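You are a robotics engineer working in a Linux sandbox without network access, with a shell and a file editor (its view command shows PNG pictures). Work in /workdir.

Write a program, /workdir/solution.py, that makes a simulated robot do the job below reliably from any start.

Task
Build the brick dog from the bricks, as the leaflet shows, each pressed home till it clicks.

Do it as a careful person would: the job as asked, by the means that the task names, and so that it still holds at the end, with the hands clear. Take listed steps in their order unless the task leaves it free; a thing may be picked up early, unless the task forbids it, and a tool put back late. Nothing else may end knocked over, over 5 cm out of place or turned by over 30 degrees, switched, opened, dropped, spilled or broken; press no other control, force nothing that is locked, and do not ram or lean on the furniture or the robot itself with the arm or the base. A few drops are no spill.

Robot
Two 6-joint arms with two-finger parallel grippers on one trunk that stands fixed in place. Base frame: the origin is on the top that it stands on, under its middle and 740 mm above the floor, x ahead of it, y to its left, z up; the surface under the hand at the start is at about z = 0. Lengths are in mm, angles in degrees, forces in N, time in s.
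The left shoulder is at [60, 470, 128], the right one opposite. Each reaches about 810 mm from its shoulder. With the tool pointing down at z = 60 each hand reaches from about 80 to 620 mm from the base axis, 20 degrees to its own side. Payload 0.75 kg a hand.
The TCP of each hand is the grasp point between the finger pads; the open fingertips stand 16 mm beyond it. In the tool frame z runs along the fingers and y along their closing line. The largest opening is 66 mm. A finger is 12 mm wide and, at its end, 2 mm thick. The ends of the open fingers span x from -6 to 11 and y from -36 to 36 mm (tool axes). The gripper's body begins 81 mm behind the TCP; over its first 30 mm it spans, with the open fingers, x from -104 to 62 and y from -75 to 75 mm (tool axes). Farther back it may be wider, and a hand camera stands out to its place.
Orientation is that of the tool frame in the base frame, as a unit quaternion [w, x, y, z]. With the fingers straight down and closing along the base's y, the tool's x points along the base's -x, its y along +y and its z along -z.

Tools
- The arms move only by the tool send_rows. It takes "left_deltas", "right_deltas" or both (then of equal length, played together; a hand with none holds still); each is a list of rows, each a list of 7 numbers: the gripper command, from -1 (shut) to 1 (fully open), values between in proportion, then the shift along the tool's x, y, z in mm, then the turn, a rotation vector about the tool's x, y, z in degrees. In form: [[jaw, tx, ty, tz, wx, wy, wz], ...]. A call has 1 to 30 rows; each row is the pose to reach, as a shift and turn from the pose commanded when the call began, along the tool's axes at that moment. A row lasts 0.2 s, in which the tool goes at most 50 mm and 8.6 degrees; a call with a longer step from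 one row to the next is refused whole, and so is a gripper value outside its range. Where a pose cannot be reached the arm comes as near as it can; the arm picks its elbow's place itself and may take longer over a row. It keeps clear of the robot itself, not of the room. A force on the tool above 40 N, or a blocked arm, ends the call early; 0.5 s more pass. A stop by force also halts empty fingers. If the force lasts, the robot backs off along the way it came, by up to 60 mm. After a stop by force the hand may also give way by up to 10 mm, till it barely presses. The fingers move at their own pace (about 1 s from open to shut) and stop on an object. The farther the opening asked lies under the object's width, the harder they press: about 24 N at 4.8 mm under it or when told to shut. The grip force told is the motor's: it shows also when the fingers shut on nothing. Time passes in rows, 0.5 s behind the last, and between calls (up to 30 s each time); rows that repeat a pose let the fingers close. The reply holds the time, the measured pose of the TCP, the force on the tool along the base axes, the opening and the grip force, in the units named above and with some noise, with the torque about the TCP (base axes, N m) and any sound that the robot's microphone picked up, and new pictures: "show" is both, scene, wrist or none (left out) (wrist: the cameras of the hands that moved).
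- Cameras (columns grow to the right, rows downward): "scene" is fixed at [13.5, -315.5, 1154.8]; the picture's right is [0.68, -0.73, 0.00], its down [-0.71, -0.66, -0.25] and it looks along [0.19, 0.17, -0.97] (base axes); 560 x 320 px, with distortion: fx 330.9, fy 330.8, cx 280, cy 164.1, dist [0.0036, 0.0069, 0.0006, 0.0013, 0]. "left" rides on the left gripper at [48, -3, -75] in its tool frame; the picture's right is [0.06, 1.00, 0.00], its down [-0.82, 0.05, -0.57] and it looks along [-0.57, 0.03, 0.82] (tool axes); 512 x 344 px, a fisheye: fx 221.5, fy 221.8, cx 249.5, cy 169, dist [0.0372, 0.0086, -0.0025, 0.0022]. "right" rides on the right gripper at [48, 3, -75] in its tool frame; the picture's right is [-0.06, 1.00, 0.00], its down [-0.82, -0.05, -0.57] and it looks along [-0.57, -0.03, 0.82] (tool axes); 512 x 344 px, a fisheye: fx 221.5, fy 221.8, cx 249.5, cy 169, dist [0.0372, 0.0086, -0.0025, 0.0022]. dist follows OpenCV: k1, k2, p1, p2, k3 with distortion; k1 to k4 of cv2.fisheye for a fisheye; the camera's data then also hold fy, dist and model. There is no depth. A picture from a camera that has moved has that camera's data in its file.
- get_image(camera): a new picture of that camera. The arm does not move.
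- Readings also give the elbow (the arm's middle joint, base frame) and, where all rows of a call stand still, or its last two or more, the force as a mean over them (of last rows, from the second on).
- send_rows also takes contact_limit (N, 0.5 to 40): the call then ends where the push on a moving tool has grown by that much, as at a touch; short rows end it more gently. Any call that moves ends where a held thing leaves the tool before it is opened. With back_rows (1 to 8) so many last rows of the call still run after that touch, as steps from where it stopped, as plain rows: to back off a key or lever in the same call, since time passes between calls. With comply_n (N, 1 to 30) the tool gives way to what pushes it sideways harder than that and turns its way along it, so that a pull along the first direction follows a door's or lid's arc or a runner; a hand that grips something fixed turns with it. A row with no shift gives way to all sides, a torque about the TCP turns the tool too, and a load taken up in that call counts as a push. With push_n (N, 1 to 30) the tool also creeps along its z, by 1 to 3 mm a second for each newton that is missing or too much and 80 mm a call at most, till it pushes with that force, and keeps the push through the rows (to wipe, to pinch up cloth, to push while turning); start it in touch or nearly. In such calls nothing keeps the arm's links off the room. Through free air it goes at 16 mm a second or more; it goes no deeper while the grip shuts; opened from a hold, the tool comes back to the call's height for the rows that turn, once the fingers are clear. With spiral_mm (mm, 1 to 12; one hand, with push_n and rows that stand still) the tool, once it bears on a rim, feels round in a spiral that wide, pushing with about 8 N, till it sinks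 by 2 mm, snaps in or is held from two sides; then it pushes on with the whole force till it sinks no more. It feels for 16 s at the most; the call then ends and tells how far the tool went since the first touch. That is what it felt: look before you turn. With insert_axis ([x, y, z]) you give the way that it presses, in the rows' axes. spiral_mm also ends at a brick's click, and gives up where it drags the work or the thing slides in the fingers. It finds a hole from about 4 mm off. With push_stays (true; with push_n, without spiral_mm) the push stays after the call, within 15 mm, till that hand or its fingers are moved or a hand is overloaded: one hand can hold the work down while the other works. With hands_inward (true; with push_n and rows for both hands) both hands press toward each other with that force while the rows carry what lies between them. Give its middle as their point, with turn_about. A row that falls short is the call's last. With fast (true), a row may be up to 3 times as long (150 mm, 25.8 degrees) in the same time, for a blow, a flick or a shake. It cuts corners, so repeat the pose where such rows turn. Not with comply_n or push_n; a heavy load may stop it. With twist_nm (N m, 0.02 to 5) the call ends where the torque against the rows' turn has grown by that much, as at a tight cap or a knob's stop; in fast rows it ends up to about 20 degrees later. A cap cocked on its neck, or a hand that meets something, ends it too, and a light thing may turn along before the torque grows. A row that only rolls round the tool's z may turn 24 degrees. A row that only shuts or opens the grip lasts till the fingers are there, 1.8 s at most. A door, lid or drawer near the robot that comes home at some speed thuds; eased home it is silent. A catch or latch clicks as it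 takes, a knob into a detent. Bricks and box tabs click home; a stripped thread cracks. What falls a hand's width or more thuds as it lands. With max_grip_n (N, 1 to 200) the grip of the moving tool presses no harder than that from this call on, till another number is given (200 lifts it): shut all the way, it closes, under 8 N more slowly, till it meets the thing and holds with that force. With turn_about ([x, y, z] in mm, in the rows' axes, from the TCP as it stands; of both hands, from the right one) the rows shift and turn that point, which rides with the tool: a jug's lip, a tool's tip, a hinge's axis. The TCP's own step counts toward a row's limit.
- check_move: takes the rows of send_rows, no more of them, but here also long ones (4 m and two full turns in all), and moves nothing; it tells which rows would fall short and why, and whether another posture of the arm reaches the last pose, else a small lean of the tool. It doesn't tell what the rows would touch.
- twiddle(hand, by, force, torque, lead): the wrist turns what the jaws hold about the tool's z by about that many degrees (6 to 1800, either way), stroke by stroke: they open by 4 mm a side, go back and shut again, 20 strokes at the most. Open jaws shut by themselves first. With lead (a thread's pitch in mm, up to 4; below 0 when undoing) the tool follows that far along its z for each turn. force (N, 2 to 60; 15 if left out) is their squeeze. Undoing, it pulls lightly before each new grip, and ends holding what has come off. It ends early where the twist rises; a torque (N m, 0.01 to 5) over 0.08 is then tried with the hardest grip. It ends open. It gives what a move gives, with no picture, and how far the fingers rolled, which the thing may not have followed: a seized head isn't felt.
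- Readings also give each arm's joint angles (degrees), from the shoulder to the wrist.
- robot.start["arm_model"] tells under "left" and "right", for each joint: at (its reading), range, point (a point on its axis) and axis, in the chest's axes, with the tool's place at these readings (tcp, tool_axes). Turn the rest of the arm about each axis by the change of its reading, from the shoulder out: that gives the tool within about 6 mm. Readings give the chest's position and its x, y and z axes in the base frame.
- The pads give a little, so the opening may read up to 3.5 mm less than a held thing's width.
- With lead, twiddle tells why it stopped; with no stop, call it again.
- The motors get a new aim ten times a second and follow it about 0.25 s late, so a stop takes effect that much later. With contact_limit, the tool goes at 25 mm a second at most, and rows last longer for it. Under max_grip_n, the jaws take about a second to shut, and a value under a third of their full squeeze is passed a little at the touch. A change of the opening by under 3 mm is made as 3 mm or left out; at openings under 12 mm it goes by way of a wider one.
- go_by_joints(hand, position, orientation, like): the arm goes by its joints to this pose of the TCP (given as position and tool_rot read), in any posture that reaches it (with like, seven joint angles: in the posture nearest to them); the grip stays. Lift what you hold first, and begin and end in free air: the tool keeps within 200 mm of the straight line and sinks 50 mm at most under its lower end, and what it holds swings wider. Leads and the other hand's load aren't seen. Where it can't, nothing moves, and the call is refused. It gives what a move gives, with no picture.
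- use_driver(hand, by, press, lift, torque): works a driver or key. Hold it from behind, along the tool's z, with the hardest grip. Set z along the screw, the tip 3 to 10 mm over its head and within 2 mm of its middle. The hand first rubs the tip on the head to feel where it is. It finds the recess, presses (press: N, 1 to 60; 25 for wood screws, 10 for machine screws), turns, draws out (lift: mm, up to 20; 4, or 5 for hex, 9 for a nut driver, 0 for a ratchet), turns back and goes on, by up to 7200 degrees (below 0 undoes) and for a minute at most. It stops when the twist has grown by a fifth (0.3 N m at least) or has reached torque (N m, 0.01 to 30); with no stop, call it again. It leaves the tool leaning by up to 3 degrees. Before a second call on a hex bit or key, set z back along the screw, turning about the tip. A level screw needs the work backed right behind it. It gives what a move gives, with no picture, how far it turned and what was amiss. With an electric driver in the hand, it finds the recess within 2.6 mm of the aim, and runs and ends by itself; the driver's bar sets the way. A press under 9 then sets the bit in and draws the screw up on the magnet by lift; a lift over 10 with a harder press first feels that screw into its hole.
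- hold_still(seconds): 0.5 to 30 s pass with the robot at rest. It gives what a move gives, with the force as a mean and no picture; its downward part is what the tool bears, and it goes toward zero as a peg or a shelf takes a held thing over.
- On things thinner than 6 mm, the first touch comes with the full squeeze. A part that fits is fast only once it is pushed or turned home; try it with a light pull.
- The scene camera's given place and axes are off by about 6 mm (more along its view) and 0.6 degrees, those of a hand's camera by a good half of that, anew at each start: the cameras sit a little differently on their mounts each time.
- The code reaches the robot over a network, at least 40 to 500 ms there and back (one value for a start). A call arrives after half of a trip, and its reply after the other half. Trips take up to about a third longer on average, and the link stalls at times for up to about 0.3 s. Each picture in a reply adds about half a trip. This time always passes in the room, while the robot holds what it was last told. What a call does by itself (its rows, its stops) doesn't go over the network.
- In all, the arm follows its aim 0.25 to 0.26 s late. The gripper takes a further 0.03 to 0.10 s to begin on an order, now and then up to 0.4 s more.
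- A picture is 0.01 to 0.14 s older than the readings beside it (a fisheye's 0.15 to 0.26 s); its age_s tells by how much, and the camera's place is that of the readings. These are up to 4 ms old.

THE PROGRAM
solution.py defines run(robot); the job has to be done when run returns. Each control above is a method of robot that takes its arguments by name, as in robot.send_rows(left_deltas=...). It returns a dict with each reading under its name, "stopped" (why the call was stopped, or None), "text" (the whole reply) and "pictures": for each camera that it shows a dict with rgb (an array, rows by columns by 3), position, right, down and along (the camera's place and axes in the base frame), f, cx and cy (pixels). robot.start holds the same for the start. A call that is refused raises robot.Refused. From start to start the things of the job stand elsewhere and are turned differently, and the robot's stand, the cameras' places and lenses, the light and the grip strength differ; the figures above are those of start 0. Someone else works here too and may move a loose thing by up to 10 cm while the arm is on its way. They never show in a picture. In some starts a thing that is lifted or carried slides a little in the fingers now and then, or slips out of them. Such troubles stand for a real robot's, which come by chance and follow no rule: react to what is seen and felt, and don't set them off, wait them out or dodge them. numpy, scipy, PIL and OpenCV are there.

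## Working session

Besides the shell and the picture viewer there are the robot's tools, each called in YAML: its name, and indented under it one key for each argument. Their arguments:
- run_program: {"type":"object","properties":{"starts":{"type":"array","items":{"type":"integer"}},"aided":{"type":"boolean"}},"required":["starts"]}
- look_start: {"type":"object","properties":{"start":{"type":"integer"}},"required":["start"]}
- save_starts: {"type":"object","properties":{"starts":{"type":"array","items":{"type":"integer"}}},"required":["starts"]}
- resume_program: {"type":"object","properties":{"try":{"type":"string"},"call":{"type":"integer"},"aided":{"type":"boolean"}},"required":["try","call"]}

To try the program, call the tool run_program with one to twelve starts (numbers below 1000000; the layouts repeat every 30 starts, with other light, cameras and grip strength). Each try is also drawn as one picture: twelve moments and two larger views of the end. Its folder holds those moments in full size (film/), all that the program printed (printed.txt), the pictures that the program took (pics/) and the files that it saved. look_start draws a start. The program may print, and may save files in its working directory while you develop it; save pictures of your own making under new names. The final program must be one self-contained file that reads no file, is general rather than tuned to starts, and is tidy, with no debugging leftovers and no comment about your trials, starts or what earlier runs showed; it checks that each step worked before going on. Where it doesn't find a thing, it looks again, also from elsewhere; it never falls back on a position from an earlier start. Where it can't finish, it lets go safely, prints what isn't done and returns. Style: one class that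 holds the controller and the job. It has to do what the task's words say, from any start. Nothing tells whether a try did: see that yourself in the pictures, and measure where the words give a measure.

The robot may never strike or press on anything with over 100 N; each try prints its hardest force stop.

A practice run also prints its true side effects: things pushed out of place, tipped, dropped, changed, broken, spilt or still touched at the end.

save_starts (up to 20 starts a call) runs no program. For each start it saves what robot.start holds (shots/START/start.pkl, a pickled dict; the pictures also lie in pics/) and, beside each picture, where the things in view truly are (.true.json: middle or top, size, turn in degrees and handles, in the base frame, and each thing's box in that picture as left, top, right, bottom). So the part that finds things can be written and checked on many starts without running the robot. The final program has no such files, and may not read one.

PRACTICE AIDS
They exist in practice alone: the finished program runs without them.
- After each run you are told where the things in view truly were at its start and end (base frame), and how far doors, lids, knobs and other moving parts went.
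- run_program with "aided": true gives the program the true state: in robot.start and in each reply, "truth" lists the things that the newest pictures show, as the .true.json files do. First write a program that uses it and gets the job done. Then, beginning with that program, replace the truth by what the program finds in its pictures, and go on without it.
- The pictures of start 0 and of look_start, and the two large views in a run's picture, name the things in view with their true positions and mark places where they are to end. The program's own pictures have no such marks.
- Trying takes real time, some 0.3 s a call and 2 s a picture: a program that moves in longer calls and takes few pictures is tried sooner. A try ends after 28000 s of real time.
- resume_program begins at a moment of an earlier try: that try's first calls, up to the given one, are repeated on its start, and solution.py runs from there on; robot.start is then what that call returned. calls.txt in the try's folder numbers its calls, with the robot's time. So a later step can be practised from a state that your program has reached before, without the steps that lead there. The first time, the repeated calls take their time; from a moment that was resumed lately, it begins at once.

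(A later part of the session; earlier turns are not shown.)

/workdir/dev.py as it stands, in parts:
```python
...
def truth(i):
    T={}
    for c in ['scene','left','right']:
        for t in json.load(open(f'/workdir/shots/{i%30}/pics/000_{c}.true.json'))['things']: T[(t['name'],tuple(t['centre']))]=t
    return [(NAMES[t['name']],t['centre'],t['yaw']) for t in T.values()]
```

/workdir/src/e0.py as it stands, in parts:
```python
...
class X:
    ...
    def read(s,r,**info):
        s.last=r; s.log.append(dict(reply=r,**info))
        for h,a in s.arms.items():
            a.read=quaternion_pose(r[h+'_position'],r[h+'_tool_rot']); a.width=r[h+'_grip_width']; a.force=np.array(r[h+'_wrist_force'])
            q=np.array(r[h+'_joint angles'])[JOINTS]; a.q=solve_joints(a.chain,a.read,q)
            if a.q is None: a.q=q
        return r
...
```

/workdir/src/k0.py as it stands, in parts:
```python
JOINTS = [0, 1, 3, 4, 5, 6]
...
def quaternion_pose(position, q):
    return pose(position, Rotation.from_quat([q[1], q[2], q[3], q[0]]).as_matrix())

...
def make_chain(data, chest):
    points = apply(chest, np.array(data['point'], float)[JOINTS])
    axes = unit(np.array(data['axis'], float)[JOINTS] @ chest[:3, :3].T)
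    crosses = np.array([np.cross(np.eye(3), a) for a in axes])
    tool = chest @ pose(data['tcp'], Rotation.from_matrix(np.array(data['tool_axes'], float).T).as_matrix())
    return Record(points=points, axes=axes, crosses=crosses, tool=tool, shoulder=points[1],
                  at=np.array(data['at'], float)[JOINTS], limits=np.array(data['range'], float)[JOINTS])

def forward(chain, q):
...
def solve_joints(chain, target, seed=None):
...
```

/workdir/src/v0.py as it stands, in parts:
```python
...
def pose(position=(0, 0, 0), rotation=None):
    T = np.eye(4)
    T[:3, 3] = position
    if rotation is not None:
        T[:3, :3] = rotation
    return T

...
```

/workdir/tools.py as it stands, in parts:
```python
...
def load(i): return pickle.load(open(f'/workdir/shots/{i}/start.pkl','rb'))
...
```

```bash
cd /workdir && cat src/v0.py
```

```text
import cv2
import numpy as np
from types import SimpleNamespace as Record
from functools import lru_cache
from scipy.ndimage import gaussian_filter
from scipy.spatial import ConvexHull
from scipy.spatial.transform import Rotation

PITCH, BRICK, PLATE, GAP = 16.0, 19.2, 6.4, 0.1
STUD_HEIGHT, STUD_RADIUS, STUD_BORE, SLOPE_LIP = 4.3, 4.7, 2.9, 4.0
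KINDS = {
    'base': ('green', 12, 6, PLATE, 'box'),
    'red round': ('red', 2, 2, BRICK, 'round'),
    'white 2x4': ('white', 4, 2, BRICK, 'box'),
    'white 2x8': ('white', 8, 2, BRICK, 'box'),
    'white 1x2': ('white', 1, 2, BRICK, 'box'),
    'orange 2x2': ('orange', 2, 2, BRICK, 'box'),
    'orange 2x3': ('orange', 3, 2, BRICK, 'box'),
    'orange 2x4': ('orange', 4, 2, BRICK, 'box'),
    'orange slope': ('orange', 2, 2, BRICK, 'slope'),
    'black 2x3': ('black', 3, 2, BRICK, 'box'),
    'black round': ('black', 2, 2, PLATE, 'round'),
    'black slope': ('black', 2, 2, BRICK, 'slope'),
    'blue plate': ('blue', 3, 2, PLATE, 'box'),
}

COLOURS = {
    'wood': (1.0, 1.0, 1.0), 'green': (0.04, 0.58, 0.22), 'white': (1.3, 1.9, 3.3), 'orange': (1.3, 0.42, 0.035),
    'red': (0.66, 0.045, 0.035), 'blue': (0.02, 0.15, 1.38), 'black': (0.04, 0.052, 0.085),
}
GLARE = (0.53, 1.0, 2.3)
CHANNEL = {name: i for i, name in enumerate(COLOURS)}
TABLE_LOW, TABLE_STEP, TABLE_SIZE = np.array([-3.6, -3.6, -5.0]), np.array([0.05, 0.05, 0.25]), np.array([144, 144, 28])

def pose(position=(0, 0, 0), rotation=None):
    T = np.eye(4)
    T[:3, 3] = position
    if rotation is not None:
        T[:3, :3] = rotation
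    return T

def turn(x=0.0, y=0.0, z=0.0):
    return Rotation.from_rotvec([x, y, z], degrees=True).as_matrix()

def flat(x, y, z, yaw):
    return pose((x, y, z), turn(z=yaw))

def inverse(T):
    return pose(-T[:3, :3].T @ T[:3, 3], T[:3, :3].T)

def apply(T, points):
    return points @ T[:3, :3].T + T[:3, 3]

def from_twist(v):
    return pose(v[:3], turn(*v[3:]))

def to_twist(T):
    return np.r_[T[:3, 3], Rotation.from_matrix(T[:3, :3]).as_rotvec(degrees=True)]

def unit(v):
    return v / np.maximum(np.linalg.norm(v, axis=-1, keepdims=True), 1e-9)

def project(view, p):
    x, y, z = p[..., 0], p[..., 1], p[..., 2]
    k = view.dist
    if view.fisheye:
        r = np.hypot(x, y) + 1e-9
        a = np.arctan2(r, z)
        a2 = a * a
        s = a * (1 + a2 * (k[0] + a2 * (k[1] + a2 * (k[2] + a2 * k[3])))) / r
        u, v = x * s, y * s
    else:
        z = np.maximum(z, 1.0)
        x, y = x / z, y / z
        r2 = np.minimum(x * x + y * y, 4.0)
        s = 1 + r2 * (k[0] + r2 * (k[1] + r2 * k[4]))
        u = x * s + 2 * k[2] * x * y + k[3] * (r2 + 2 * x * x)
        v = y * s + k[2] * (r2 + 2 * y * y) + 2 * k[3] * x * y
    return np.stack([view.K[0, 0] * u + view.K[0, 2], view.K[1, 1] * v + view.K[1, 2]], -1)

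def rays(view, uv):
    undistort = cv2.fisheye.undistortPoints if view.fisheye else cv2.undistortPoints
    n = undistort(np.asarray(uv, float).reshape(-1, 1, 2), view.K, view.dist).reshape(-1, 2)
    return unit(np.c_[n, np.ones(len(n))])

def colour_cell(relative):
    l = np.log(relative)
    key = np.stack([l[..., 0] - l[..., 1], l[..., 2] - l[..., 1], l.mean(-1)], -1)
    cell = np.clip(((key - TABLE_LOW) / TABLE_STEP).astype(int), 0, TABLE_SIZE - 1)
    return np.ravel_multi_index(tuple(np.moveaxis(cell, -1, 0)), TABLE_SIZE)

@lru_cache(None)
def colour_table():
    rng, count, layers = np.random.default_rng(0), 200000, []
    for name, albedo in COLOURS.items():
        wood = name == 'wood'
        light = np.where(rng.random(count) < (0.8 if wood else 0.5), rng.normal(0, 0.3, count), rng.normal(-0.8, 0.55, count))
        shade = np.exp(light[:, None] + np.minimum(light, 0.3)[:, None] * np.array([-0.1, 0, 0.16] if name != 'black' else [-0.04, 0, 0.04]))
        gloss = np.exp(np.minimum(rng.normal(-4.5, 1.2 if wood else 2.1, count) + light, -1.7 if wood else 0.5))
        value = shade * albedo + gloss[:, None] * GLARE
        value *= np.exp(rng.normal(0, 0.05, (count, 1)) * [-0.5, 0, 1] + rng.normal(0, 0.02, (count, 3)))
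        value = np.maximum(value + rng.normal(0, 0.003, (count, 3)) * [0.5, 1, 2.5], 0) + np.array([0.001, 0.002, 0.005])
        cells = np.bincount(colour_cell(value), minlength=TABLE_SIZE.prod()).reshape(TABLE_SIZE).astype(np.float32)
        layers.append((gaussian_filter(cells, 0.7) + 0.02 * gaussian_filter(cells, (3, 3, 1.5)) + 1e-5) * (3 if wood else 1))
    table = np.stack(layers, -1).reshape(-1, len(COLOURS))
    return table / table.sum(1, keepdims=True)

def colour_maps(view):
    linear = (cv2.GaussianBlur(view.rgb.astype(np.float32), (0, 0), 0.6) / 255 + 0.02) ** 2.2
    x, y = np.meshgrid(np.arange(0, 520, 8.0), np.arange(-640, 400, 8.0))
    uv = project(view, apply(inverse(view.camera), np.c_[x.ravel(), y.ravel(), np.zeros(x.size)]))
    uv = np.vstack([uv, np.mgrid[130:390:8, 10:150:8].reshape(2, -1).T]) if view.fisheye else uv
    pixels = sample(linear, uv[sample(view.usable, uv, cv2.INTER_NEAREST) > 0])
    pixels = pixels[pixels[:, 1] > 0.03]
    chroma = np.log(pixels[:, ::2] / pixels[:, 1:2])
    centre = np.log([1.9, 0.4])
    for radius in (0.35, 0.2, 0.15):
        near = np.linalg.norm(chroma - centre, axis=1) < radius
        if near.sum() < 10:
            break
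        centre = np.median(chroma[near], 0)
    level = np.median(pixels[near, 1]) if near.any() else 0.18
    wood = level * np.exp([centre[0], 0, centre[1]])
    chances = colour_table()[colour_cell(linear / wood)]
    return [np.ascontiguousarray(chances[..., k]) for k in range(len(COLOURS))]

def make_view(picture):
    axes = np.array([picture['right'], picture['down'], picture['along']], float).T
    view = Record(rgb=np.ascontiguousarray(picture['rgb'][..., :3]), fisheye=picture.get('model') == 'fisheye',
                  dist=np.array(picture.get('dist', np.zeros(5)), float),
                  K=np.array([[picture['f'], 0, picture['cx']], [0, picture.get('fy', picture['f']), picture['cy']], [0, 0, 1.0]]),
                  camera=pose(picture['position'], Rotation.from_matrix(axes).as_matrix()))
    tone = cv2.GaussianBlur(np.sqrt(view.rgb.astype(np.float32) + 8) * 20, (0, 0), 0.6)
    view.gx = cv2.Scharr(tone, cv2.CV_32F, 1, 0) / 32
    view.gy = cv2.Scharr(tone, cv2.CV_32F, 0, 1) / 32
    h, w = view.rgb.shape[:2]
    view.usable = np.zeros((h, w), np.uint8)
    view.usable[2:-2, 2:-2] = 1
    if view.fisheye:
        v, u = np.mgrid[:h, :w]
        view.usable[np.hypot(u - picture['cx'], v - picture['cy']) > 255] = 0
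    view.colour = colour_maps(view)
    return view

def sample(image, uv, mode=cv2.INTER_LINEAR):
    if uv.size == 0:
        return np.zeros(uv.shape[:-1] + image.shape[2:], image.dtype)
    grid = uv.reshape(-1, uv.shape[-2], 2).astype(np.float32)
    out = cv2.remap(image, grid, None, mode, borderMode=cv2.BORDER_CONSTANT)
    return out.reshape(uv.shape[:-1] + image.shape[2:])

def ring(radius, z, count):
    a = (np.arange(count) + 0.5) * 2 * np.pi / count
    out = np.c_[np.cos(a), np.sin(a), np.zeros(count)]
    return out * radius + [0, 0, z], np.c_[-out[:, 1], out[:, 0], out[:, 2]], out

def line(a, b, spacing=1.6):
    a, b = np.array(a, float), np.array(b, float)
    length = np.linalg.norm(b - a)
    count = max(1, int((length - 2) / spacing))
    s = (length / 2 + (np.arange(count) - (count - 1) / 2) * spacing) / length
    return a + s[:, None] * (b - a), np.tile((b - a) / length, (count, 1))

@lru_cache(None)
def shape(kind):
    colour, nx, ny, height, form = KINDS[kind]
    a, b = nx * PITCH / 2 - GAP, ny * PITCH / 2 - GAP
    studs = np.array([[(i - (nx - 1) / 2) * PITCH, (j - (ny - 1) / 2) * PITCH, height]
                      for i in range(1 if form == 'slope' else nx) for j in range(ny)])
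    planes = [[0, 0, 1, height], [0, 0, -1, 0]]
    if form == 'round':
        edges = [ring(a, z, 60)[:2] for z in (0, height)]
        planes += [[*n, a] for n in ring(a, 0, 24)[2]]
        corners = np.vstack([ring(a, z, 24)[0] for z in (0, height)])
    else:
        side = [(-a, 0), (a, 0), (a, height), (-a, height)]
        planes += [[1, 0, 0, a], [-1, 0, 0, a], [0, 1, 0, b], [0, -1, 0, b]]
        if form == 'slope':
            side[2:3] = [(a, SLOPE_LIP), (0, height)]
            n = unit(np.array([height - SLOPE_LIP, 0, a]))
            planes.append([*n, n[2] * height])
        edges = [line((x, -b, z), (x, b, z)) for x, z in side]
        edges += [line((p[0], y, p[1]), (q[0], y, q[1])) for y in (-b, b) for p, q in zip(side, side[1:] + side[:1])]
        corners = np.array([(x, y, z) for x, z in side for y in (-b, b)])
    tags = [np.zeros(sum(len(e[0]) for e in edges), int)]
    for stud in studs:
        for tag, (radius, z, count) in enumerate([(STUD_RADIUS, STUD_HEIGHT, 12), (STUD_BORE, STUD_HEIGHT, 10), (STUD_RADIUS, 0, 12)], 1):
            p, t, _ = ring(radius, z, count)
            edges.append((p + stud, t)); tags.append(np.full(count, tag))
    return Record(kind=kind, colour=colour, form=form, height=height, half=np.array([a, b]), studs=studs, corners=corners,
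                  planes=np.array(planes, float), points=np.vstack([e[0] for e in edges]),
                  tangents=np.vstack([e[1] for e in edges]), tags=np.concatenate(tags))

def behind_solid(planes, points, eye, margin=0.15):
    at_point = points @ planes[:, :3].T - planes[:, 3] + margin
    at_eye = planes[:, :3] @ eye - planes[:, 3] + margin
    slope = at_eye - at_point
    s = -at_point / np.where(np.abs(slope) < 1e-9, 1e-9, slope)
    enter = np.where(slope < 0, s, 0).max(1)
    leave = np.where(slope >= 0, s, 1).min(1)
    return np.maximum(enter, 0) < np.minimum(leave, 1)

def behind_studs(studs, points, eye):
    ray = eye - points
    rise = np.maximum(ray[:, 2], 1e-6)
    low = np.maximum((studs[0, 2] - points[:, 2]) / rise, 0)
    high = (studs[0, 2] + STUD_HEIGHT - 0.1 - points[:, 2]) / rise
    hidden = np.zeros(len(points), bool)
    i = np.flatnonzero(high > low)
    to_stud = studs[None, :, :2] - points[i, None, :2]
    d = ray[i, None, :2]
    s = np.clip((to_stud * d).sum(2) / ((d * d).sum(2) + 1e-9), low[i, None], high[i, None])
    hidden[i] = (((to_stud - s[..., None] * d) ** 2).sum(2) < (STUD_RADIUS - 0.1) ** 2).any(1)
    return hidden

def visible_edges(view, T, parts, covers=(), studs=True):
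    """parts, covers: (shape, pose in the model's frame); T: model to camera."""
    eye = inverse(T)[:3, 3]
    points, tangents, owner, tags = [], [], [], []
    for index, (s, place) in enumerate(parts):
        use = (s.tags == 0) | studs
        p, t, g = s.points[use], s.tangents[use], s.tags[use]
        if s.form == 'round':
            e = apply(inverse(place), eye)
            for sign in (-1, 1):
                angle = np.arctan2(e[1], e[0]) + sign * np.arccos(min(1, s.half[0] / (np.hypot(*e[:2]) + 1e-9)))
                x, y = s.half[0] * np.cos(angle), s.half[0] * np.sin(angle)
                lp, lt = line((x, y, 0), (x, y, s.height))
                p, t, g = np.vstack([p, lp]), np.vstack([t, lt]), np.r_[g, np.zeros(len(lp), int)]
        points.append(apply(place, p)); tangents.append(t @ place[:3, :3].T)
        owner.append(np.full(len(p), index)); tags.append(g)
    points, tangents, owner, tags = np.vstack(points), np.vstack(tangents), np.concatenate(owner), np.concatenate(tags)
    keep = np.flatnonzero(sample(view.usable, project(view, apply(T, points)), cv2.INTER_NEAREST) > 0)
    for s, place in list(parts)[::-1] + list(covers):
        back = inverse(place)
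        p, e = apply(back, points[keep]), apply(back, eye)
        hidden = behind_solid(s.planes, p, e)
        if len(s.studs):
            hidden |= behind_studs(s.studs, p, e)
        keep = keep[~hidden]
    return Record(points=points[keep], tangents=tangents[keep], owner=owner[keep], tags=tags[keep])

def linearise(view, T, edges):
    p = apply(T, edges.points)
    uv = project(view, p)
    J = np.stack([(project(view, p + 0.01 * T[:3, k]) - uv) / 0.01 for k in range(3)], -1)
    t = unit(np.einsum('nij,nj->ni', J, edges.tangents))
    normal = np.c_[-t[:, 1], t[:, 0]]
    row = np.einsum('ni,nij->nj', normal, J)
    return uv, normal, np.c_[row, np.cross(edges.points, row) * np.pi / 180], J

def edge_strength(view, uv, normal):
    gx, gy = sample(view.gx, uv), sample(view.gy, uv)
    across = ((gx * normal[..., :1] + gy * normal[..., 1:]) ** 2).sum(-1)
    total = (gx * gx + gy * gy).sum(-1) + 1e-6
    return np.sqrt(across) * across / total

def nearest_edges(view, uv, normal, reach):
    s = np.arange(-reach - 1, reach + 1.01, 0.5)
    g = edge_strength(view, uv[:, None] + s[:, None] * normal[:, None], normal[:, None])
    mid = g[:, 1:-1]
    peak = (mid >= g[:, :-2]) & (mid > g[:, 2:])
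    merit = peak * mid / (mid + 8) * np.exp(-0.5 * (s[1:-1] / (0.7 * reach)) ** 2)
    k = merit.argmax(1); i = np.arange(len(k))
    a, b, c = g[i, k], g[i, k + 1], g[i, k + 2]
    offset = s[k + 1] + 0.5 * np.clip((a - c) / (2 * np.minimum(a - 2 * b + c, -1e-6)), -0.5, 0.5)
    return offset, (merit[i, k] > 0) * b * b / (b * b + 25)

def fit_edges(view, T, parts, covers=(), spread=(5, 5, 5, 3, 3, 3), reaches=(4, 4, 3, 3, 2, 2, 1.5, 1.5, 1.5), prior=None):
    start = T if prior is None else prior
    edges = visible_edges(view, T, parts, covers)
    stiffness = np.diag(1 / np.array(spread, float) ** 2)
    for reach in reaches:
        uv, normal, A, _ = linearise(view, T, edges)
        offset, trust = nearest_edges(view, uv, normal, reach)
        step = np.zeros(6); drift = to_twist(inverse(start) @ T)
        for scale in (reach, reach / 2, reach / 3):
            w = trust / (1 + ((offset - A @ step) / scale) ** 2) ** 2
            H = A.T @ (A * w[:, None]) + stiffness
            step = np.linalg.solve(H, A.T @ (w * offset) - stiffness @ drift)
        T = T @ from_twist(step)
    miss = offset - A @ step
    return Record(T=T, edges=edges, miss=miss, trust=trust, H=H, uv=uv, normal=normal,
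                  match=float(np.mean(trust * np.exp(-0.5 * (miss / 0.5) ** 2))))

def first_colour(parts, eye, directions):
    nearest, colour = np.full(len(directions), np.inf), np.zeros(len(directions), int)
    for s, place in parts:
        back = inverse(place)
        at_eye = s.planes[:, :3] @ apply(back, eye) - s.planes[:, 3]
        slope = directions @ back[:3, :3].T @ s.planes[:, :3].T
        reach = -at_eye / np.where(np.abs(slope) < 1e-9, 1e-9, slope)
        enter, leave = np.where(slope < 0, reach, 0).max(1), np.where(slope >= 0, reach, np.inf).min(1)
        hit = (enter < leave) & (enter < nearest)
        nearest[hit], colour[hit] = enter[hit], CHANNEL.get(s.colour, -1)
    return colour

def colour_borders(view, T, parts, covers=()):
    edges = visible_edges(view, T, parts, covers, studs=False)
    eye = inverse(T)[:3, 3]
    side = unit(np.cross(edges.points - eye, edges.tangents)) * 0.8
    plus, minus = (first_colour(list(parts) + list(covers), eye, edges.points + s - eye) for s in (side, -side))
    keep = (plus != minus) & (plus >= 0) & (minus >= 0)
    return Record(points=edges.points[keep], tangents=edges.tangents[keep], plus=plus[keep], minus=minus[keep])

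def nearest_borders(view, uv, normal, borders, reach):
    width = 6
    s = np.arange(-reach - width, reach + width + 1.0)
    path = uv[:, None] + s[:, None] * normal[:, None]
    rows = np.arange(len(uv))
    chances = np.stack([sample(c, path) for c in view.colour]) * sample(view.usable, path, cv2.INTER_NEAREST)
    ahead, behind = chances[borders.plus, rows], chances[borders.minus, rows]
    total = np.cumsum(np.c_[np.zeros(len(uv)), ahead - behind], 1)
    k = np.arange(width, len(s) - width + 1)
    merit = np.minimum(total[:, k + width] - total[:, k], total[:, k] * -1 + total[:, k - width]) / width
    place = s[k] - 0.5
    best = (merit * np.exp(-0.5 * (place / (1.2 * reach)) ** 2)).argmax(1)
    return place[best], np.clip(merit[rows, best], 0, 1)

def solve_step(A, offset, trust, stiffness, drift, reach):
    step = np.zeros(6)
    for scale in (reach, reach / 2, reach / 3):
        w = trust / (1 + ((offset - A @ step) / scale) ** 2) ** 2
        H = A.T @ (A * w[:, None]) + stiffness
        step = np.linalg.solve(H, A.T @ (w * offset) - stiffness @ drift)
    return step, H

def fit_borders(view, T, parts, covers=(), spread=(10, 10, 5, 2, 2, 5), reaches=(30, 20, 12, 8, 5, 5)):
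    start, stiffness = T, np.diag(1 / np.array(spread, float) ** 2)
    for index, reach in enumerate(reaches):
        if index % 2 == 0:
            borders = colour_borders(view, T, parts, covers)
        if len(borders.points) < 8:
            return Record(T=T, match=0.0)
        uv, normal, A, _ = linearise(view, T, borders)
        offset, trust = nearest_borders(view, uv, normal, borders, reach)
        step, _ = solve_step(A, offset, trust / reach, stiffness, to_twist(inverse(start) @ T), reach)
        T = T @ from_twist(step)
    return Record(T=T, match=float(np.mean(trust * np.exp(-0.5 * ((offset - A @ step) / 2) ** 2))))

TIP_FRONT, TIP_BACK, TIP_OUTER = (8.0, -0.07, 16.0), (-1.8, -0.07, 16.0), (8.0, 1.6, 16.0)
ROOT_BACK, ROOT_OUTER = (-27.7, 7.1, -55.0), (18.0, 24.3, -35.0)
FINGER_HULLS = (
    [(8.6, 0.1, 16.6), (-2.6, 0.1, 16.6), (8.6, 2.3, 16.6), (-2.6, 2.3, 16.6), (-29, 6.5, -55), (23, 3, -48), (21, 31, -48), (-29, 40, -55)],
    [(x, y, z) for x, z in ((17, -27), (31, -34), (40, -60), (-30, -60)) for y in (4, 90)],
)

@lru_cache(None)
def finger_shapes():
    shapes = []
    for corners in FINGER_HULLS:
        for side in (-1, 1):
            faces = np.unique(ConvexHull(np.array(corners, float) * [1, side, 1]).equations.round(5), axis=0)
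            shapes.append((Record(planes=faces * [1, 1, 1, -1], studs=(), colour='finger'), side))
    return shapes

def finger_covers(tool, width):
    return [(s, tool @ pose((0, side * width / 2, 0))) for s, side in finger_shapes()]

def fit_fingers(view, T, width):
    lines = [line(TIP_FRONT, TIP_BACK, 0.4)]
    for tip, root in ((TIP_BACK, ROOT_BACK), (TIP_OUTER, ROOT_OUTER)):
        lines.append(line(tip, np.add(tip, 0.8 * np.subtract(root, tip))))
    points, tangents = (np.vstack([l[k] for l in lines]) for k in (0, 1))
    points = points + [0, width / 2, 0]
    edges = Record(points=np.vstack([points, points * [1, -1, 1]]), tangents=np.vstack([tangents, tangents * [1, -1, 1]]))
    stiffness, fits = np.diag(1 / np.array([8, 8, 8, 0.3, 0.3, 0.3]) ** 2), []
    for shift in [(x, y, z) for x in (-5, 0, 5) for y in (-3, 3) for z in (-7, 0, 7)]:
        guess = T @ pose(shift)
        for reach in (10, 10, 8, 6, 4, 3, 2, 2, 1.5):
            uv, normal, A, _ = linearise(view, guess, edges)
            offset, trust = nearest_edges(view, uv, normal, reach)
            step, _ = solve_step(A, offset, trust, stiffness, to_twist(inverse(T) @ guess), reach)
            guess = guess @ from_twist(step)
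        fits.append(Record(T=guess, match=float(np.mean(trust * np.exp(-0.5 * ((offset - A @ step) / 0.5) ** 2)))))
    return max(fits, key=lambda f: f.match)
```

```bash
cd /workdir && cat src/k0.py src/e0.py dev.py tools.py t8.py t9.py
```

```text
JOINTS = [0, 1, 3, 4, 5, 6]
OPENING = 66.0
DOWN = np.diag([-1.0, 1.0, -1.0])

def quaternion_pose(position, q):
    return pose(position, Rotation.from_quat([q[1], q[2], q[3], q[0]]).as_matrix())

def heading(T):
    return np.degrees(np.arctan2(T[1, 0], T[0, 0]))

def wrap(angle, period=360.0):
    return (angle + period / 2) % period - period / 2

def make_chain(data, chest):
    points = apply(chest, np.array(data['point'], float)[JOINTS])
    axes = unit(np.array(data['axis'], float)[JOINTS] @ chest[:3, :3].T)
    crosses = np.array([np.cross(np.eye(3), a) for a in axes])
    tool = chest @ pose(data['tcp'], Rotation.from_matrix(np.array(data['tool_axes'], float).T).as_matrix())
    return Record(points=points, axes=axes, crosses=crosses, tool=tool, shoulder=points[1],
                  at=np.array(data['at'], float)[JOINTS], limits=np.array(data['range'], float)[JOINTS])

def forward(chain, q):
    R, p, points, axes = np.eye(3), np.zeros(3), np.empty((6, 3)), np.empty((6, 3))
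    for k, angle in enumerate(np.radians(q - chain.at)):
        points[k], axes[k] = R @ chain.points[k] + p, R @ chain.axes[k]
        R = R @ (np.eye(3) + np.sin(angle) * chain.crosses[k] + (1 - np.cos(angle)) * chain.crosses[k] @ chain.crosses[k])
        p = points[k] - R @ chain.points[k]
    T = pose(p, R) @ chain.tool
    return T, np.vstack([np.cross(axes, T[:3, 3] - points).T * np.pi / 180, axes.T])

def pose_gap(target, T):
    return np.r_[target[:3, 3] - T[:3, 3], Rotation.from_matrix(target[:3, :3] @ T[:3, :3].T).as_rotvec(degrees=True)]

def solve_joints(chain, target, seed=None):
    if seed is None:
        def bearing(T):
            return np.degrees(np.arctan2(*(T[:3, 3] - chain.shoulder)[1::-1]))
        seed = np.array([chain.at[0], 0, 90, 0, 90, 0.0])
        seed[0] = wrap(seed[0] + (bearing(target) - bearing(chain.tool)) * chain.axes[0, 2])
        T, J = forward(chain, seed)
        seed[5] = wrap(heading(target) - heading(T)) * np.sign(J[5, 5])
    q = np.array(seed, float)
    for _ in range(30):
        T, J = forward(chain, q)
        gap = pose_gap(target, T)
        if np.abs(gap).max() < 0.002:
            return q
        step = np.linalg.solve(J.T @ J + 1e-4 * np.eye(6), J.T @ gap)
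        q += step * min(1.0, 20 / np.abs(step).max())
    return None
import pickle
class X:
    def __init__(s,robot):
        s.r=robot; s.last=robot.start; s.log=[]
        chest=pose(s.last['chest position'],np.array(s.last['chest axes']).T)
        s.arms={h:Record(chain=make_chain(s.last['arm_model'][h],chest),jaw=1.0,cmd=None) for h in('left','right')}
        s.read(s.last)
    def read(s,r,**info):
        s.last=r; s.log.append(dict(reply=r,**info))
        for h,a in s.arms.items():
            a.read=quaternion_pose(r[h+'_position'],r[h+'_tool_rot']); a.width=r[h+'_grip_width']; a.force=np.array(r[h+'_wrist_force'])
            q=np.array(r[h+'_joint angles'])[JOINTS]; a.q=solve_joints(a.chain,a.read,q)
            if a.q is None: a.q=q
        return r
    def sync(s,h,T,**info):
        a=s.arms[h]; q=solve_joints(a.chain,T); x=Rotation.from_matrix(T[:3,:3]).as_quat()
        r=s.r.go_by_joints(hand=h,position=T[:3,3].tolist(),orientation=[float(x[3]),*x[:3].tolist()],like=np.insert(q,2,0).tolist())
        a.cmd=T; return s.read(r,hand=h,cmd=T,**info)
    def rows(s,h,Ts,tag=None,**kw):
        a=s.arms[h]; back=inverse(a.cmd)
        r=s.r.send_rows(**{h+'_deltas':[[a.jaw,*to_twist(back@T).tolist()] for T in Ts]},**kw)
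        a.cmd=Ts[-1]; return s.read(r,hand=h,cmd=a.cmd,tag=tag)
    def line(s,h,T,step=30,hold=1,**kw):
        a=s.arms[h]; v=to_twist(inverse(a.cmd)@T); n=int(max(1,np.ceil(np.linalg.norm(v[:3])/step),np.ceil(np.linalg.norm(v[3:])/7)))
        return s.rows(h,[a.cmd@from_twist(v*k/n) for k in range(1,n+1)]+[T]*hold,**kw)
    def save(s): pickle.dump(s.log,open('log.pkl','wb'))
def down(x,y,z,yaw): return pose((x,y,z),turn(z=yaw)@DOWN)
import sys; sys.path.insert(0,'/workdir/src')
from tools import montage, load
import pickle, json, time, cv2, numpy as np
np.set_printoptions(suppress=True,precision=2,linewidth=160)
def overlay(view,uvs,S=3,box=None,cols=((0,255,255),(255,0,255),(255,255,0),(0,0,255))):
    im=(255*(view.rgb[...,::-1]/255.)**0.75).astype(np.uint8)
    x0,y0,x1,y1=box or (0,0,im.shape[1],im.shape[0])
    x0=max(0,int(x0));y0=max(0,int(y0))
    im=cv2.resize(im[y0:int(y1),x0:int(x1)],None,fx=S,fy=S,interpolation=cv2.INTER_CUBIC)
    for uv,c in zip(uvs,cols*20):
        for u,v in uv: cv2.circle(im,(int(round(((u-x0+.5)*S-.5)*4)),int(round(((v-y0+.5)*S-.5)*4))),3,c,-1,cv2.LINE_AA,2)
    return im
PAL=np.array([(60,100,120),(0,200,0),(255,255,255),(0,140,255),(0,0,255),(255,80,0),(0,0,0)],np.float32)
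def colim(v): return (np.stack(v.colour,-1)@PAL).astype(np.uint8)
from scipy.spatial.transform import Rotation
def qR(q): return Rotation.from_quat([*q[1:],q[0]]).as_matrix()
NAMES={'green base plate':'base','white two-by-four brick':'white 2x4','red round brick':'red round','orange two-by-two brick':'orange 2x2','white two-by-eight brick':'white 2x8','black two-by-three brick':'black 2x3','orange two-by-three brick':'orange 2x3','orange two-by-two sloped brick':'orange slope','blue two-by-three building plate':'blue plate','white one-by-two brick':'white 1x2','orange two-by-four brick':'orange 2x4','black round plate':'black round','black two-by-two sloped brick':'black slope'}
def truth(i):
    T={}
    for c in ['scene','left','right']:
        for t in json.load(open(f'/workdir/shots/{i%30}/pics/000_{c}.true.json'))['things']: T[(t['name'],tuple(t['centre']))]=t
    return [(NAMES[t['name']],t['centre'],t['yaw']) for t in T.values()]
import cv2, numpy as np
def montage(paths, out, cols=3, scale=1.0, labels=None):
    ims=[cv2.imread(p) if isinstance(p,str) else p for p in paths]
    ims=[cv2.resize(i,None,fx=scale,fy=scale,interpolation=cv2.INTER_CUBIC) for i in ims]
    h=max(i.shape[0] for i in ims); w=max(i.shape[1] for i in ims)
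    rows=(len(ims)+cols-1)//cols
    M=np.zeros((rows*h,cols*w,3),np.uint8)
    for k,i in enumerate(ims):
        M[k//cols*h:k//cols*h+i.shape[0],k%cols*w:k%cols*w+i.shape[1]]=i
        if labels: cv2.putText(M,str(labels[k]),(k%cols*w+4,k//cols*h+16),0,0.55,(0,255,255),2)
    cv2.imwrite(out,M)
import pickle, json
def load(i): return pickle.load(open(f'/workdir/shots/{i}/start.pkl','rb'))
def camK(p): return np.array([[p['f'],0,p['cx']],[0,p.get('fy',p['f']),p['cy']],[0,0,1.]])
def camR(p): return np.array([p['right'],p['down'],p['along']],float).T
def rays(p,uv):
    uv=np.array(uv,float).reshape(-1,1,2)
    if p['model']=='fisheye': n=cv2.fisheye.undistortPoints(uv,camK(p),np.array(p['dist'],float))
    else: n=cv2.undistortPoints(uv,camK(p),np.array(p['dist'],float))
    n=n.reshape(-1,2); d=np.c_[n,np.ones(len(n))]@camR(p).T
    return d/np.linalg.norm(d,axis=1)[:,None]
def onz(p,uv,z=0):
    d=rays(p,uv); o=np.array(p['position'],float); return o+d*((z-o[2])/d[:,2])[:,None]
from dev import *
exec(open('src/v0.py').read()+open('src/k0.py').read())
out={}
for st in(0,6):
    L=pickle.load(open(f'runs/008_start{st}/log.pkl','rb')); s0=L[0]['reply']
    parts=[(shape(k),flat(c[0],c[1],0,y+(90 if k=='white 1x2' else 0))) for k,c,y in truth(st) if k!='orange slope']
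    for h in('right','left'):
        v=make_view(s0['pictures'][h]); N=inverse(quaternion_pose(s0[h+'_position'],s0[h+'_tool_rot']))@v.camera
        f=fit_fingers(v,inverse(N),s0[h+'_grip_width']); M=inverse(f.T); print(st,h,'mount',to_twist(N@f.T),round(f.match,2))
        chain=make_chain(s0['arm_model'][h],pose((0,0,128))); D=[]
        for l in L:
            if l.get('tag')!='v' or l['hand']!=h: continue
            r=l['reply']; v=make_view(r['pictures'][h]); tool=v.camera@inverse(N); best=None
            for g in ([np.zeros(6)] if not D else [D[-1]['err'],np.zeros(6)]):
                guess=pose(tool[:3,3]+g[:3],turn(*g[3:])@tool[:3,:3]); T=inverse(guess@M)
                near=[p for p in parts if np.linalg.norm(p[1][:2,3]-tool[:2,3])<260]
                cov=finger_covers(guess,66)
                # recentre on tool
                C=pose(tool[:3,3]*[1,1,0]); Ci=inverse(C); near=[(a,Ci@b) for a,b in near]; cov=[(a,Ci@b) for a,b in cov]
                b=fit_borders(v,T@C,near,cov,spread=(10,10,10,4,4,4),reaches=(25,25,20,15,10,8,5,5))
                cov=finger_covers(inverse(b.T)@inverse(M),66)
                f=fit_edges(v,b.T,near,cov,spread=(20,20,20,9,9,9))
                if best is None or f.match>best.match: best=f
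            true=C@inverse(best.T)@inverse(M); q=solve_joints(chain,tool,np.array(r[h+'_joint angles'])[JOINTS])
            if best.match>.25: D.append(dict(err=pose_gap(true,tool),q=q,true=true,tool=tool,match=best.match,n=len(best.uv),F=np.array(r[h+'_wrist_force']),e=solve_joints(chain,l['cmd'],q)-q))
        out[st,h]=(chain,D); print(len(D))
        if 0:
          for d in D[::3]: print(d['tool'][:3,3].round(),round(heading(d['tool'])),d['err'],round(d['match'],2),d['n'])
pickle.dump(out,open('tmp/cal.pkl','wb'))
from dev import *
exec(open('src/v0.py').read()+open('src/k0.py').read())
from scipy.optimize import least_squares
out=pickle.load(open('tmp/cal.pkl','rb'))
def lever(chain,q):
    T,J=forward(chain,q); return J[2]*180/np.pi/400
for key,(chain,D) in out.items():
    D=[d for d in D if d['match']>.45 and d['n']>700]
    print(key,len(D),'raw sd',np.std([d['err'] for d in D],0))
    ec=np.array([d['e'] for d in D]); 
    for name,use in [('off',[1,0,0,0,0,0]),('off+sag',[1,1,0,0,0,0]),('+mount',[1,1,1,0,0,0]),('+base',[1,1,1,1,0,0]),('+backlash',[1,1,1,1,1,0]),('+scale',[1,1,1,1,1,1])]:
        sig=np.concatenate([np.full(6,s*u+1e-6) if np.isscalar(s) else np.array(s)*u+1e-6 for s,u in zip([5,[0,1,1,0,0,0],[1,1,1,.3,.3,3],[5,5,5,1,1,1],.5,1],use)])
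        def res(p):
            r=[]
            for d in D:
                q=d['q']+p[:6]+p[6:12]*lever(chain,d['q'])+p[24:30]*np.tanh((d['e']-[0,-.8,-.38,0,0,0])*8)+p[30:36]*(d['q']-[0,0,90,0,90,0])/60
                T=from_twist(p[18:24])@forward(chain,q)[0]@from_twist(p[12:18])
                r.append(pose_gap(d['true'],T)/[.5,.5,.5,.2,.2,.2])
            return np.r_[np.concatenate(r),p/sig]
        s=least_squares(lambda z:res(z*sig),np.zeros(36),loss='soft_l1'); R=s.fun[:-36].reshape(-1,6)*[.5,.5,.5,.2,.2,.2]; p=(s.x*sig).reshape(6,6)
        print('  ',name,'rms',np.sqrt((R**2).mean(0)),*([p[0],p[1][1:3]] if name=='off+sag' else p[2:] if name=='+scale' else []))
```

```bash
cd /workdir && sed -i 's/^                cov=finger_covers(guess,66)/                if not near: continue\n                cov=finger_covers(guess,66)/; s/^            true=C@inverse/            if best is None: continue\n            true=C@inverse/' t8.py && time python t8.py && time python t9.py
```

```text
0 right mount [ 1.89  1.76  2.35  0.01 -0.06 -0.02] 0.93
30
0 left mount [ 2.21 -1.25 -9.19  0.14 -0.09  0.02] 0.94
27
6 right mount [ 4.85 -3.04 -4.29  0.14 -0.05  0.02] 0.95
30
6 left mount [-4.84 -2.89  4.42  0.08 -0.18  0.26] 0.93
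26
(0, 'right') 27 raw sd [1.83 1.89 0.5  0.39 0.87 0.27]
   off rms [0.92 2.35 1.19 0.17 0.19 0.06]
   off+sag rms [0.84 2.4  0.51 0.18 0.23 0.06] [ 0.16  1.65 -1.76 -1.89  2.41 -2.94] [ 0.7  -0.62]
   +mount rms [0.82 1.97 0.53 0.16 0.22 0.06]
   +base rms [0.36 0.39 0.35 0.16 0.16 0.06]
   +backlash rms [0.35 0.4  0.33 0.15 0.16 0.06]
   +scale rms [0.35 0.4  0.33 0.15 0.16 0.06] [ 0.44  1.09  0.05  0.1   0.01 -0.65] [ 1.67 -0.4  -1.72 -0.13 -0.08  0.58] [-0.01 -0.01 -0.02 -0.    0.    0.01] [-0.03 -0.09  0.01 -0.   -0.18  0.01]
(0, 'left') 9 raw sd [1.5  1.02 1.89 0.84 0.48 0.43]
   off rms [1.53 0.99 1.   0.37 0.3  0.11]
   off+sag rms [1.57 0.95 1.08 0.34 0.29 0.11] [ 1.57  1.23 -1.04 -3.52  0.08 -2.46] [0.22 0.19]
   +mount rms [1.1  1.   1.07 0.26 0.17 0.12]
   +base rms [0.29 0.43 0.73 0.25 0.19 0.09]
   +backlash rms [0.23 0.43 0.47 0.26 0.21 0.09]
   +scale rms [0.26 0.38 0.48 0.25 0.2  0.08] [ 0.4   0.84  0.02  0.29 -0.16  0.82] [-1.03 -2.68 -0.97  0.77 -0.29  0.2 ] [-0.   -0.03 -0.04  0.04 -0.06 -0.04] [ 0.01  0.06 -0.14  0.    0.17 -0.02]
(6, 'right') 26 raw sd [1.39 1.61 0.85 0.62 0.33 0.2 ]
   off rms [1.42 1.44 1.38 0.21 0.27 0.1 ]
   off+sag rms [1.22 1.57 0.83 0.23 0.27 0.1 ] [ 1.11 -1.28  2.19 -1.02 -1.88  0.22] [-0.73  2.32]
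   +mount rms [1.22 1.54 0.79 0.22 0.22 0.1 ]
   +base rms [0.62 0.42 0.57 0.15 0.23 0.1 ]
   +backlash rms [0.63 0.42 0.56 0.15 0.23 0.1 ]
   +scale rms [0.59 0.43 0.54 0.15 0.22 0.09] [ 0.64  0.15 -0.22 -0.08 -0.14 -0.09] [-2.14  2.08  1.86 -0.11  0.48 -0.64] [-0.01  0.01 -0.02 -0.01  0.   -0.01] [ 0.13  0.27  0.19 -0.    0.49  0.02]
(6, 'left') 16 raw sd [1.62 1.44 0.98 0.69 0.29 0.32]
   off rms [1.18 1.24 0.91 0.59 0.32 0.26]
   off+sag rms [1.16 1.24 0.94 0.59 0.32 0.26] [ 0.54 -0.24  0.19 -0.7  -0.58  1.91] [-0.05  0.46]
   +mount rms [0.95 1.07 0.97 0.56 0.29 0.26]
   +base rms [0.73 1.08 0.83 0.52 0.28 0.23]
   +backlash rms [0.68 1.11 0.8  0.52 0.29 0.23]
   +scale rms [0.66 1.14 0.77 0.51 0.3  0.14] [ 0.54 -0.01  0.04 -0.07 -0.12 -0.55] [-0.31 -1.11  0.23 -0.03  0.6   0.03] [-0.06  0.01 -0.01  0.05 -0.03 -0.06] [ 0.12  0.11 -0.16 -0.02 -0.63  0.15]
numpy/_core/fromnumeric.py:3860: RuntimeWarning: Mean of empty slice.
  return _methods._mean(a, axis=axis, dtype=dtype,
numpy/_core/_methods.py:144: RuntimeWarning: invalid value encountered in scalar divide
  ret = ret.dtype.type(ret / rcount)

real	0m24.864s
user	0m24.833s
sys	0m0.176s

real	0m57.104s
user	0m57.251s
sys	0m0.036s
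```

```bash
cd /workdir
python - <<'E'
import pickle,numpy as np
np.set_printoptions(suppress=True,precision=2,linewidth=160)
L=pickle.load(open('runs/008_start6/log.pkl','rb'))
r=L[5]['reply']; print(r.keys()); print(r['text']); print({k:v for k,v in r['pictures'][list(r['pictures'])[0]].items() if k!='rgb'})
s=open('src/v0.py').read()+open('src/k0.py').read(); exec(s)
for st in (0,6):
  L=pickle.load(open(f'runs/008_start{st}/log.pkl','rb'))
  for h in ('right',):
    chain=make_chain(L[0]['reply']['arm_model'][h],pose((0,0,128))); q0=None
    for l in L[1:18]:
        if l.get('hand')!=h: continue
        r=l['reply']; T=quaternion_pose(r[h+'_position'],r[h+'_tool_rot']); q=solve_joints(chain,T,np.array(r[h+'_joint angles'])[JOINTS]); e=solve_joints(chain,l['cmd'],q)-q
        if q0 is not None: print((q-q0).round(0),e,forward(chain,q)[1][2,1:3]*57.3, r['t'])
        q0=q
E
```

```text
dict_keys(['stopped', 'text', 't', 'left_position', 'left_tool_rot', 'left_wrist_force', 'left_mean force', 'left_torque', 'left_grip_width', 'left_grasp_force', 'left_joint angles', 'left_elbow', 'right_position', 'right_tool_rot', 'right_wrist_force', 'right_mean force', 'right_torque', 'right_grip_width', 'right_grasp_force', 'right_joint angles', 'right_elbow', "right joints allow a turn about the tool's z of", 'chest position', 'chest axes', 'truth', 'pictures'])
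t: 7.5
left_position: [249.7, 399.5, 217.3]
left_tool_rot: [-0.007, 0.001, 1.0, 0.002]
left_wrist_force: [4.8, -2.6, 3.5]
left_mean force: [4.83, -2.43, 3.22]
left_torque: [0.01, 0.16, -0.03]
left_grip_width: 66.0
left_grasp_force: 0.2
left_joint angles: [20.3, -29.2, 0.0, 119.6, 0.1, 90.5, 20.1]
left_elbow: [-28.9, 503.0, 419.1]
right_position: [346.9, -41.0, 106.8]
right_tool_rot: [-0.015, -0.336, 0.942, -0.012]
right_wrist_force: [11.5, 17.8, 2.2]
right_mean force: [12.01, 17.13, 1.42]
right_torque: [-0.15, 0.23, 0.03]
right_grip_width: 66.0
right_grasp_force: 0.0
right_joint angles: [56.3, 36.2, 0.0, 59.2, 0.0, 86.9, 16.9]
right_elbow: [185.1, -282.9, 335.1]
right joints allow a turn about the tool's z of: [150.0, -190.0]
chest position: [0.2, 0.2, 127.8]
chest axes: [[1.0, 0.0, 0.0], [0.0, 1.0, 0.0], [0.0, 0.0, 1.0]]
{'position': array([309.2, -66.7, 183.2]), 'right': array([-0.59,  0.81, -0.02]), 'down': array([0.67, 0.5 , 0.55]), 'along': array([ 0.45,  0.31, -0.84]), 'f': 221.5, 'cx': 249.5, 'cy': 169.0, 'fy': 221.8, 'dist': array([ 0.04,  0.01, -0.  ,  0.  ]), 'model': 'fisheye', 'age_s': 0.173}
[ 2.  3.  5. -0. -8.  1.] [ 0.17 -0.31 -0.02  0.11 -0.41  0.2 ] [-522.33 -290.94] 4.9
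[-2. -1. -5.  0.  9. 13.] [ 0.06 -2.02 -1.02  0.01  0.33  0.36] [-515.61 -289.23] 5.9
[ 0. -0.  0. -0. -1.  0.] [ 0.1  -1.95 -0.27  0.09  0.02  0.39] [-517.05 -290.99] 7.3
[ -0.  -0. -11.   0.  10.  34.] [-0.07 -0.94 -1.08  0.02  0.46  0.63] [-517.94 -293.02] 8.7
[ 1.  0.  3. -0. -4.  1.] [ 0.09 -0.55  0.32  0.05 -0.43  0.33] [-522.84 -297.24] 10.1
[-14. -11.  27.   0. -14.  35.] [ 0.09 -1.92  0.15  0.05 -0.23  0.31] [-466.47 -285.9 ] 11.5
[ -0.  -0.   9.   0. -11.  -0.] [-0.05 -0.24 -0.09  0.05 -0.03 -0.2 ] [-457.89 -277.87] 13.2
[  0.  -0.  -9.   0.  11. -17.] [ 0.02 -1.89 -0.62 -0.05 -0.12 -0.33] [-463.47 -283.8 ] 14.3
[ 1. -0. -6. -0.  5.  1.] [-0.13 -0.28 -1.18  0.    0.38 -0.02] [-473.38 -294.63] 15.7
[ -1.  -1.  -2.  -0.   4. -32.] [-0.17 -1.89 -0.82  0.09  0.19 -0.3 ] [-465.99 -290.62] 17.0
[-0. -2.  4.  0. -2. -0.] [-0.22 -2.    0.35  0.07 -0.37 -0.25] [-456.51 -291.76] 18.4
[ 21.   9.  -7.  -0.  -3. -42.] [-0.18 -0.51 -0.5   0.06 -0.48 -0.33] [-497.15 -292.36] 19.8
[ 1.  1.  5. -0. -7.  1.] [ 0.07 -0.44  0.25  0.16 -0.43  0.14] [-498.65 -289.3 ] 21.4
[ -1.  -0.  -6.   0.   8. -27.] [-0.   -1.68 -0.78 -0.02  0.06  0.07] [-497.76 -288.85] 22.7
[-2. -1. -0.  0.  1. -2.] [ 0.17 -2.08  0.04 -0.07  0.04  0.17] [-494.77 -291.08] 24.1
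[ 2.  3.  4.  0. -8.  2.] [-0.16 -0.65  0.3   0.16 -0.27  0.01] [-523.85 -291.23] 5.1
[-2. -2. -5.  0.  9. 13.] [-0.06 -2.18 -0.86  0.    0.34  0.14] [-516.19 -289.2 ] 6.1
[ 0. -0.  1. -0. -1.  0.] [ 0.09 -1.72 -0.67  0.08  0.2   0.02] [-516.13 -290.88] 7.5
[ -0.   0. -11.   0.  11.  34.] [ 0.   -1.21 -1.33 -0.15  0.43  0.57] [-517.27 -291.34] 8.8
[ 1. -0.  3. -0. -4.  1.] [-0.03 -0.57  0.13  0.05 -0.23  0.09] [-522.94 -297.27] 10.2
[-14. -11.  27.   0. -14.  35.] [-0.04 -1.89  0.02 -0.01 -0.03 -0.06] [-466.57 -286.14] 11.6
[ -0.  -0.  10.   0. -11.  -0.] [-0.22 -0.1  -0.74 -0.01  0.32 -0.35] [-455.78 -276.35] 13.2
[  0.   0.  -9.  -0.  11. -17.] [ 0.11 -1.86 -1.02  0.05  0.31 -0.37] [-463.15 -283.59] 14.3
[ 1. -0. -7.  0.  5.  1.] [ 0.02 -0.45 -1.03  0.01  0.39  0.13] [-474.09 -294.6 ] 15.7
[ -1.  -1.  -1.   0.   4. -32.] [-0.1  -1.96 -0.8  -0.05  0.08 -0.23] [-465.71 -289.98] 17.0
[-0. -3.  4. -0. -2. -0.] [-0.24 -1.67  0.03  0.07 -0.38 -0.27] [-455.02 -291.74] 18.4
[ 21.   9.  -7.  -0.  -3. -42.] [-0.25 -0.23 -1.1   0.11 -0.06 -0.57] [-496.17 -292.46] 19.8
[ 1.  1.  6. -0. -8.  1.] [ 0.09  0.09 -0.74  0.18  0.28 -0.  ] [-496.89 -289.6 ] 21.4
[ -1.   0.  -7.   0.   8. -26.] [-0.06 -1.41 -0.85  0.04  0.09 -0.31] [-497.63 -289.71] 22.6
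[-2. -1.  0.  0.  1. -2.] [ 0.   -1.76 -0.52 -0.01  0.5   0.  ] [-494.11 -291.67] 24.1
```

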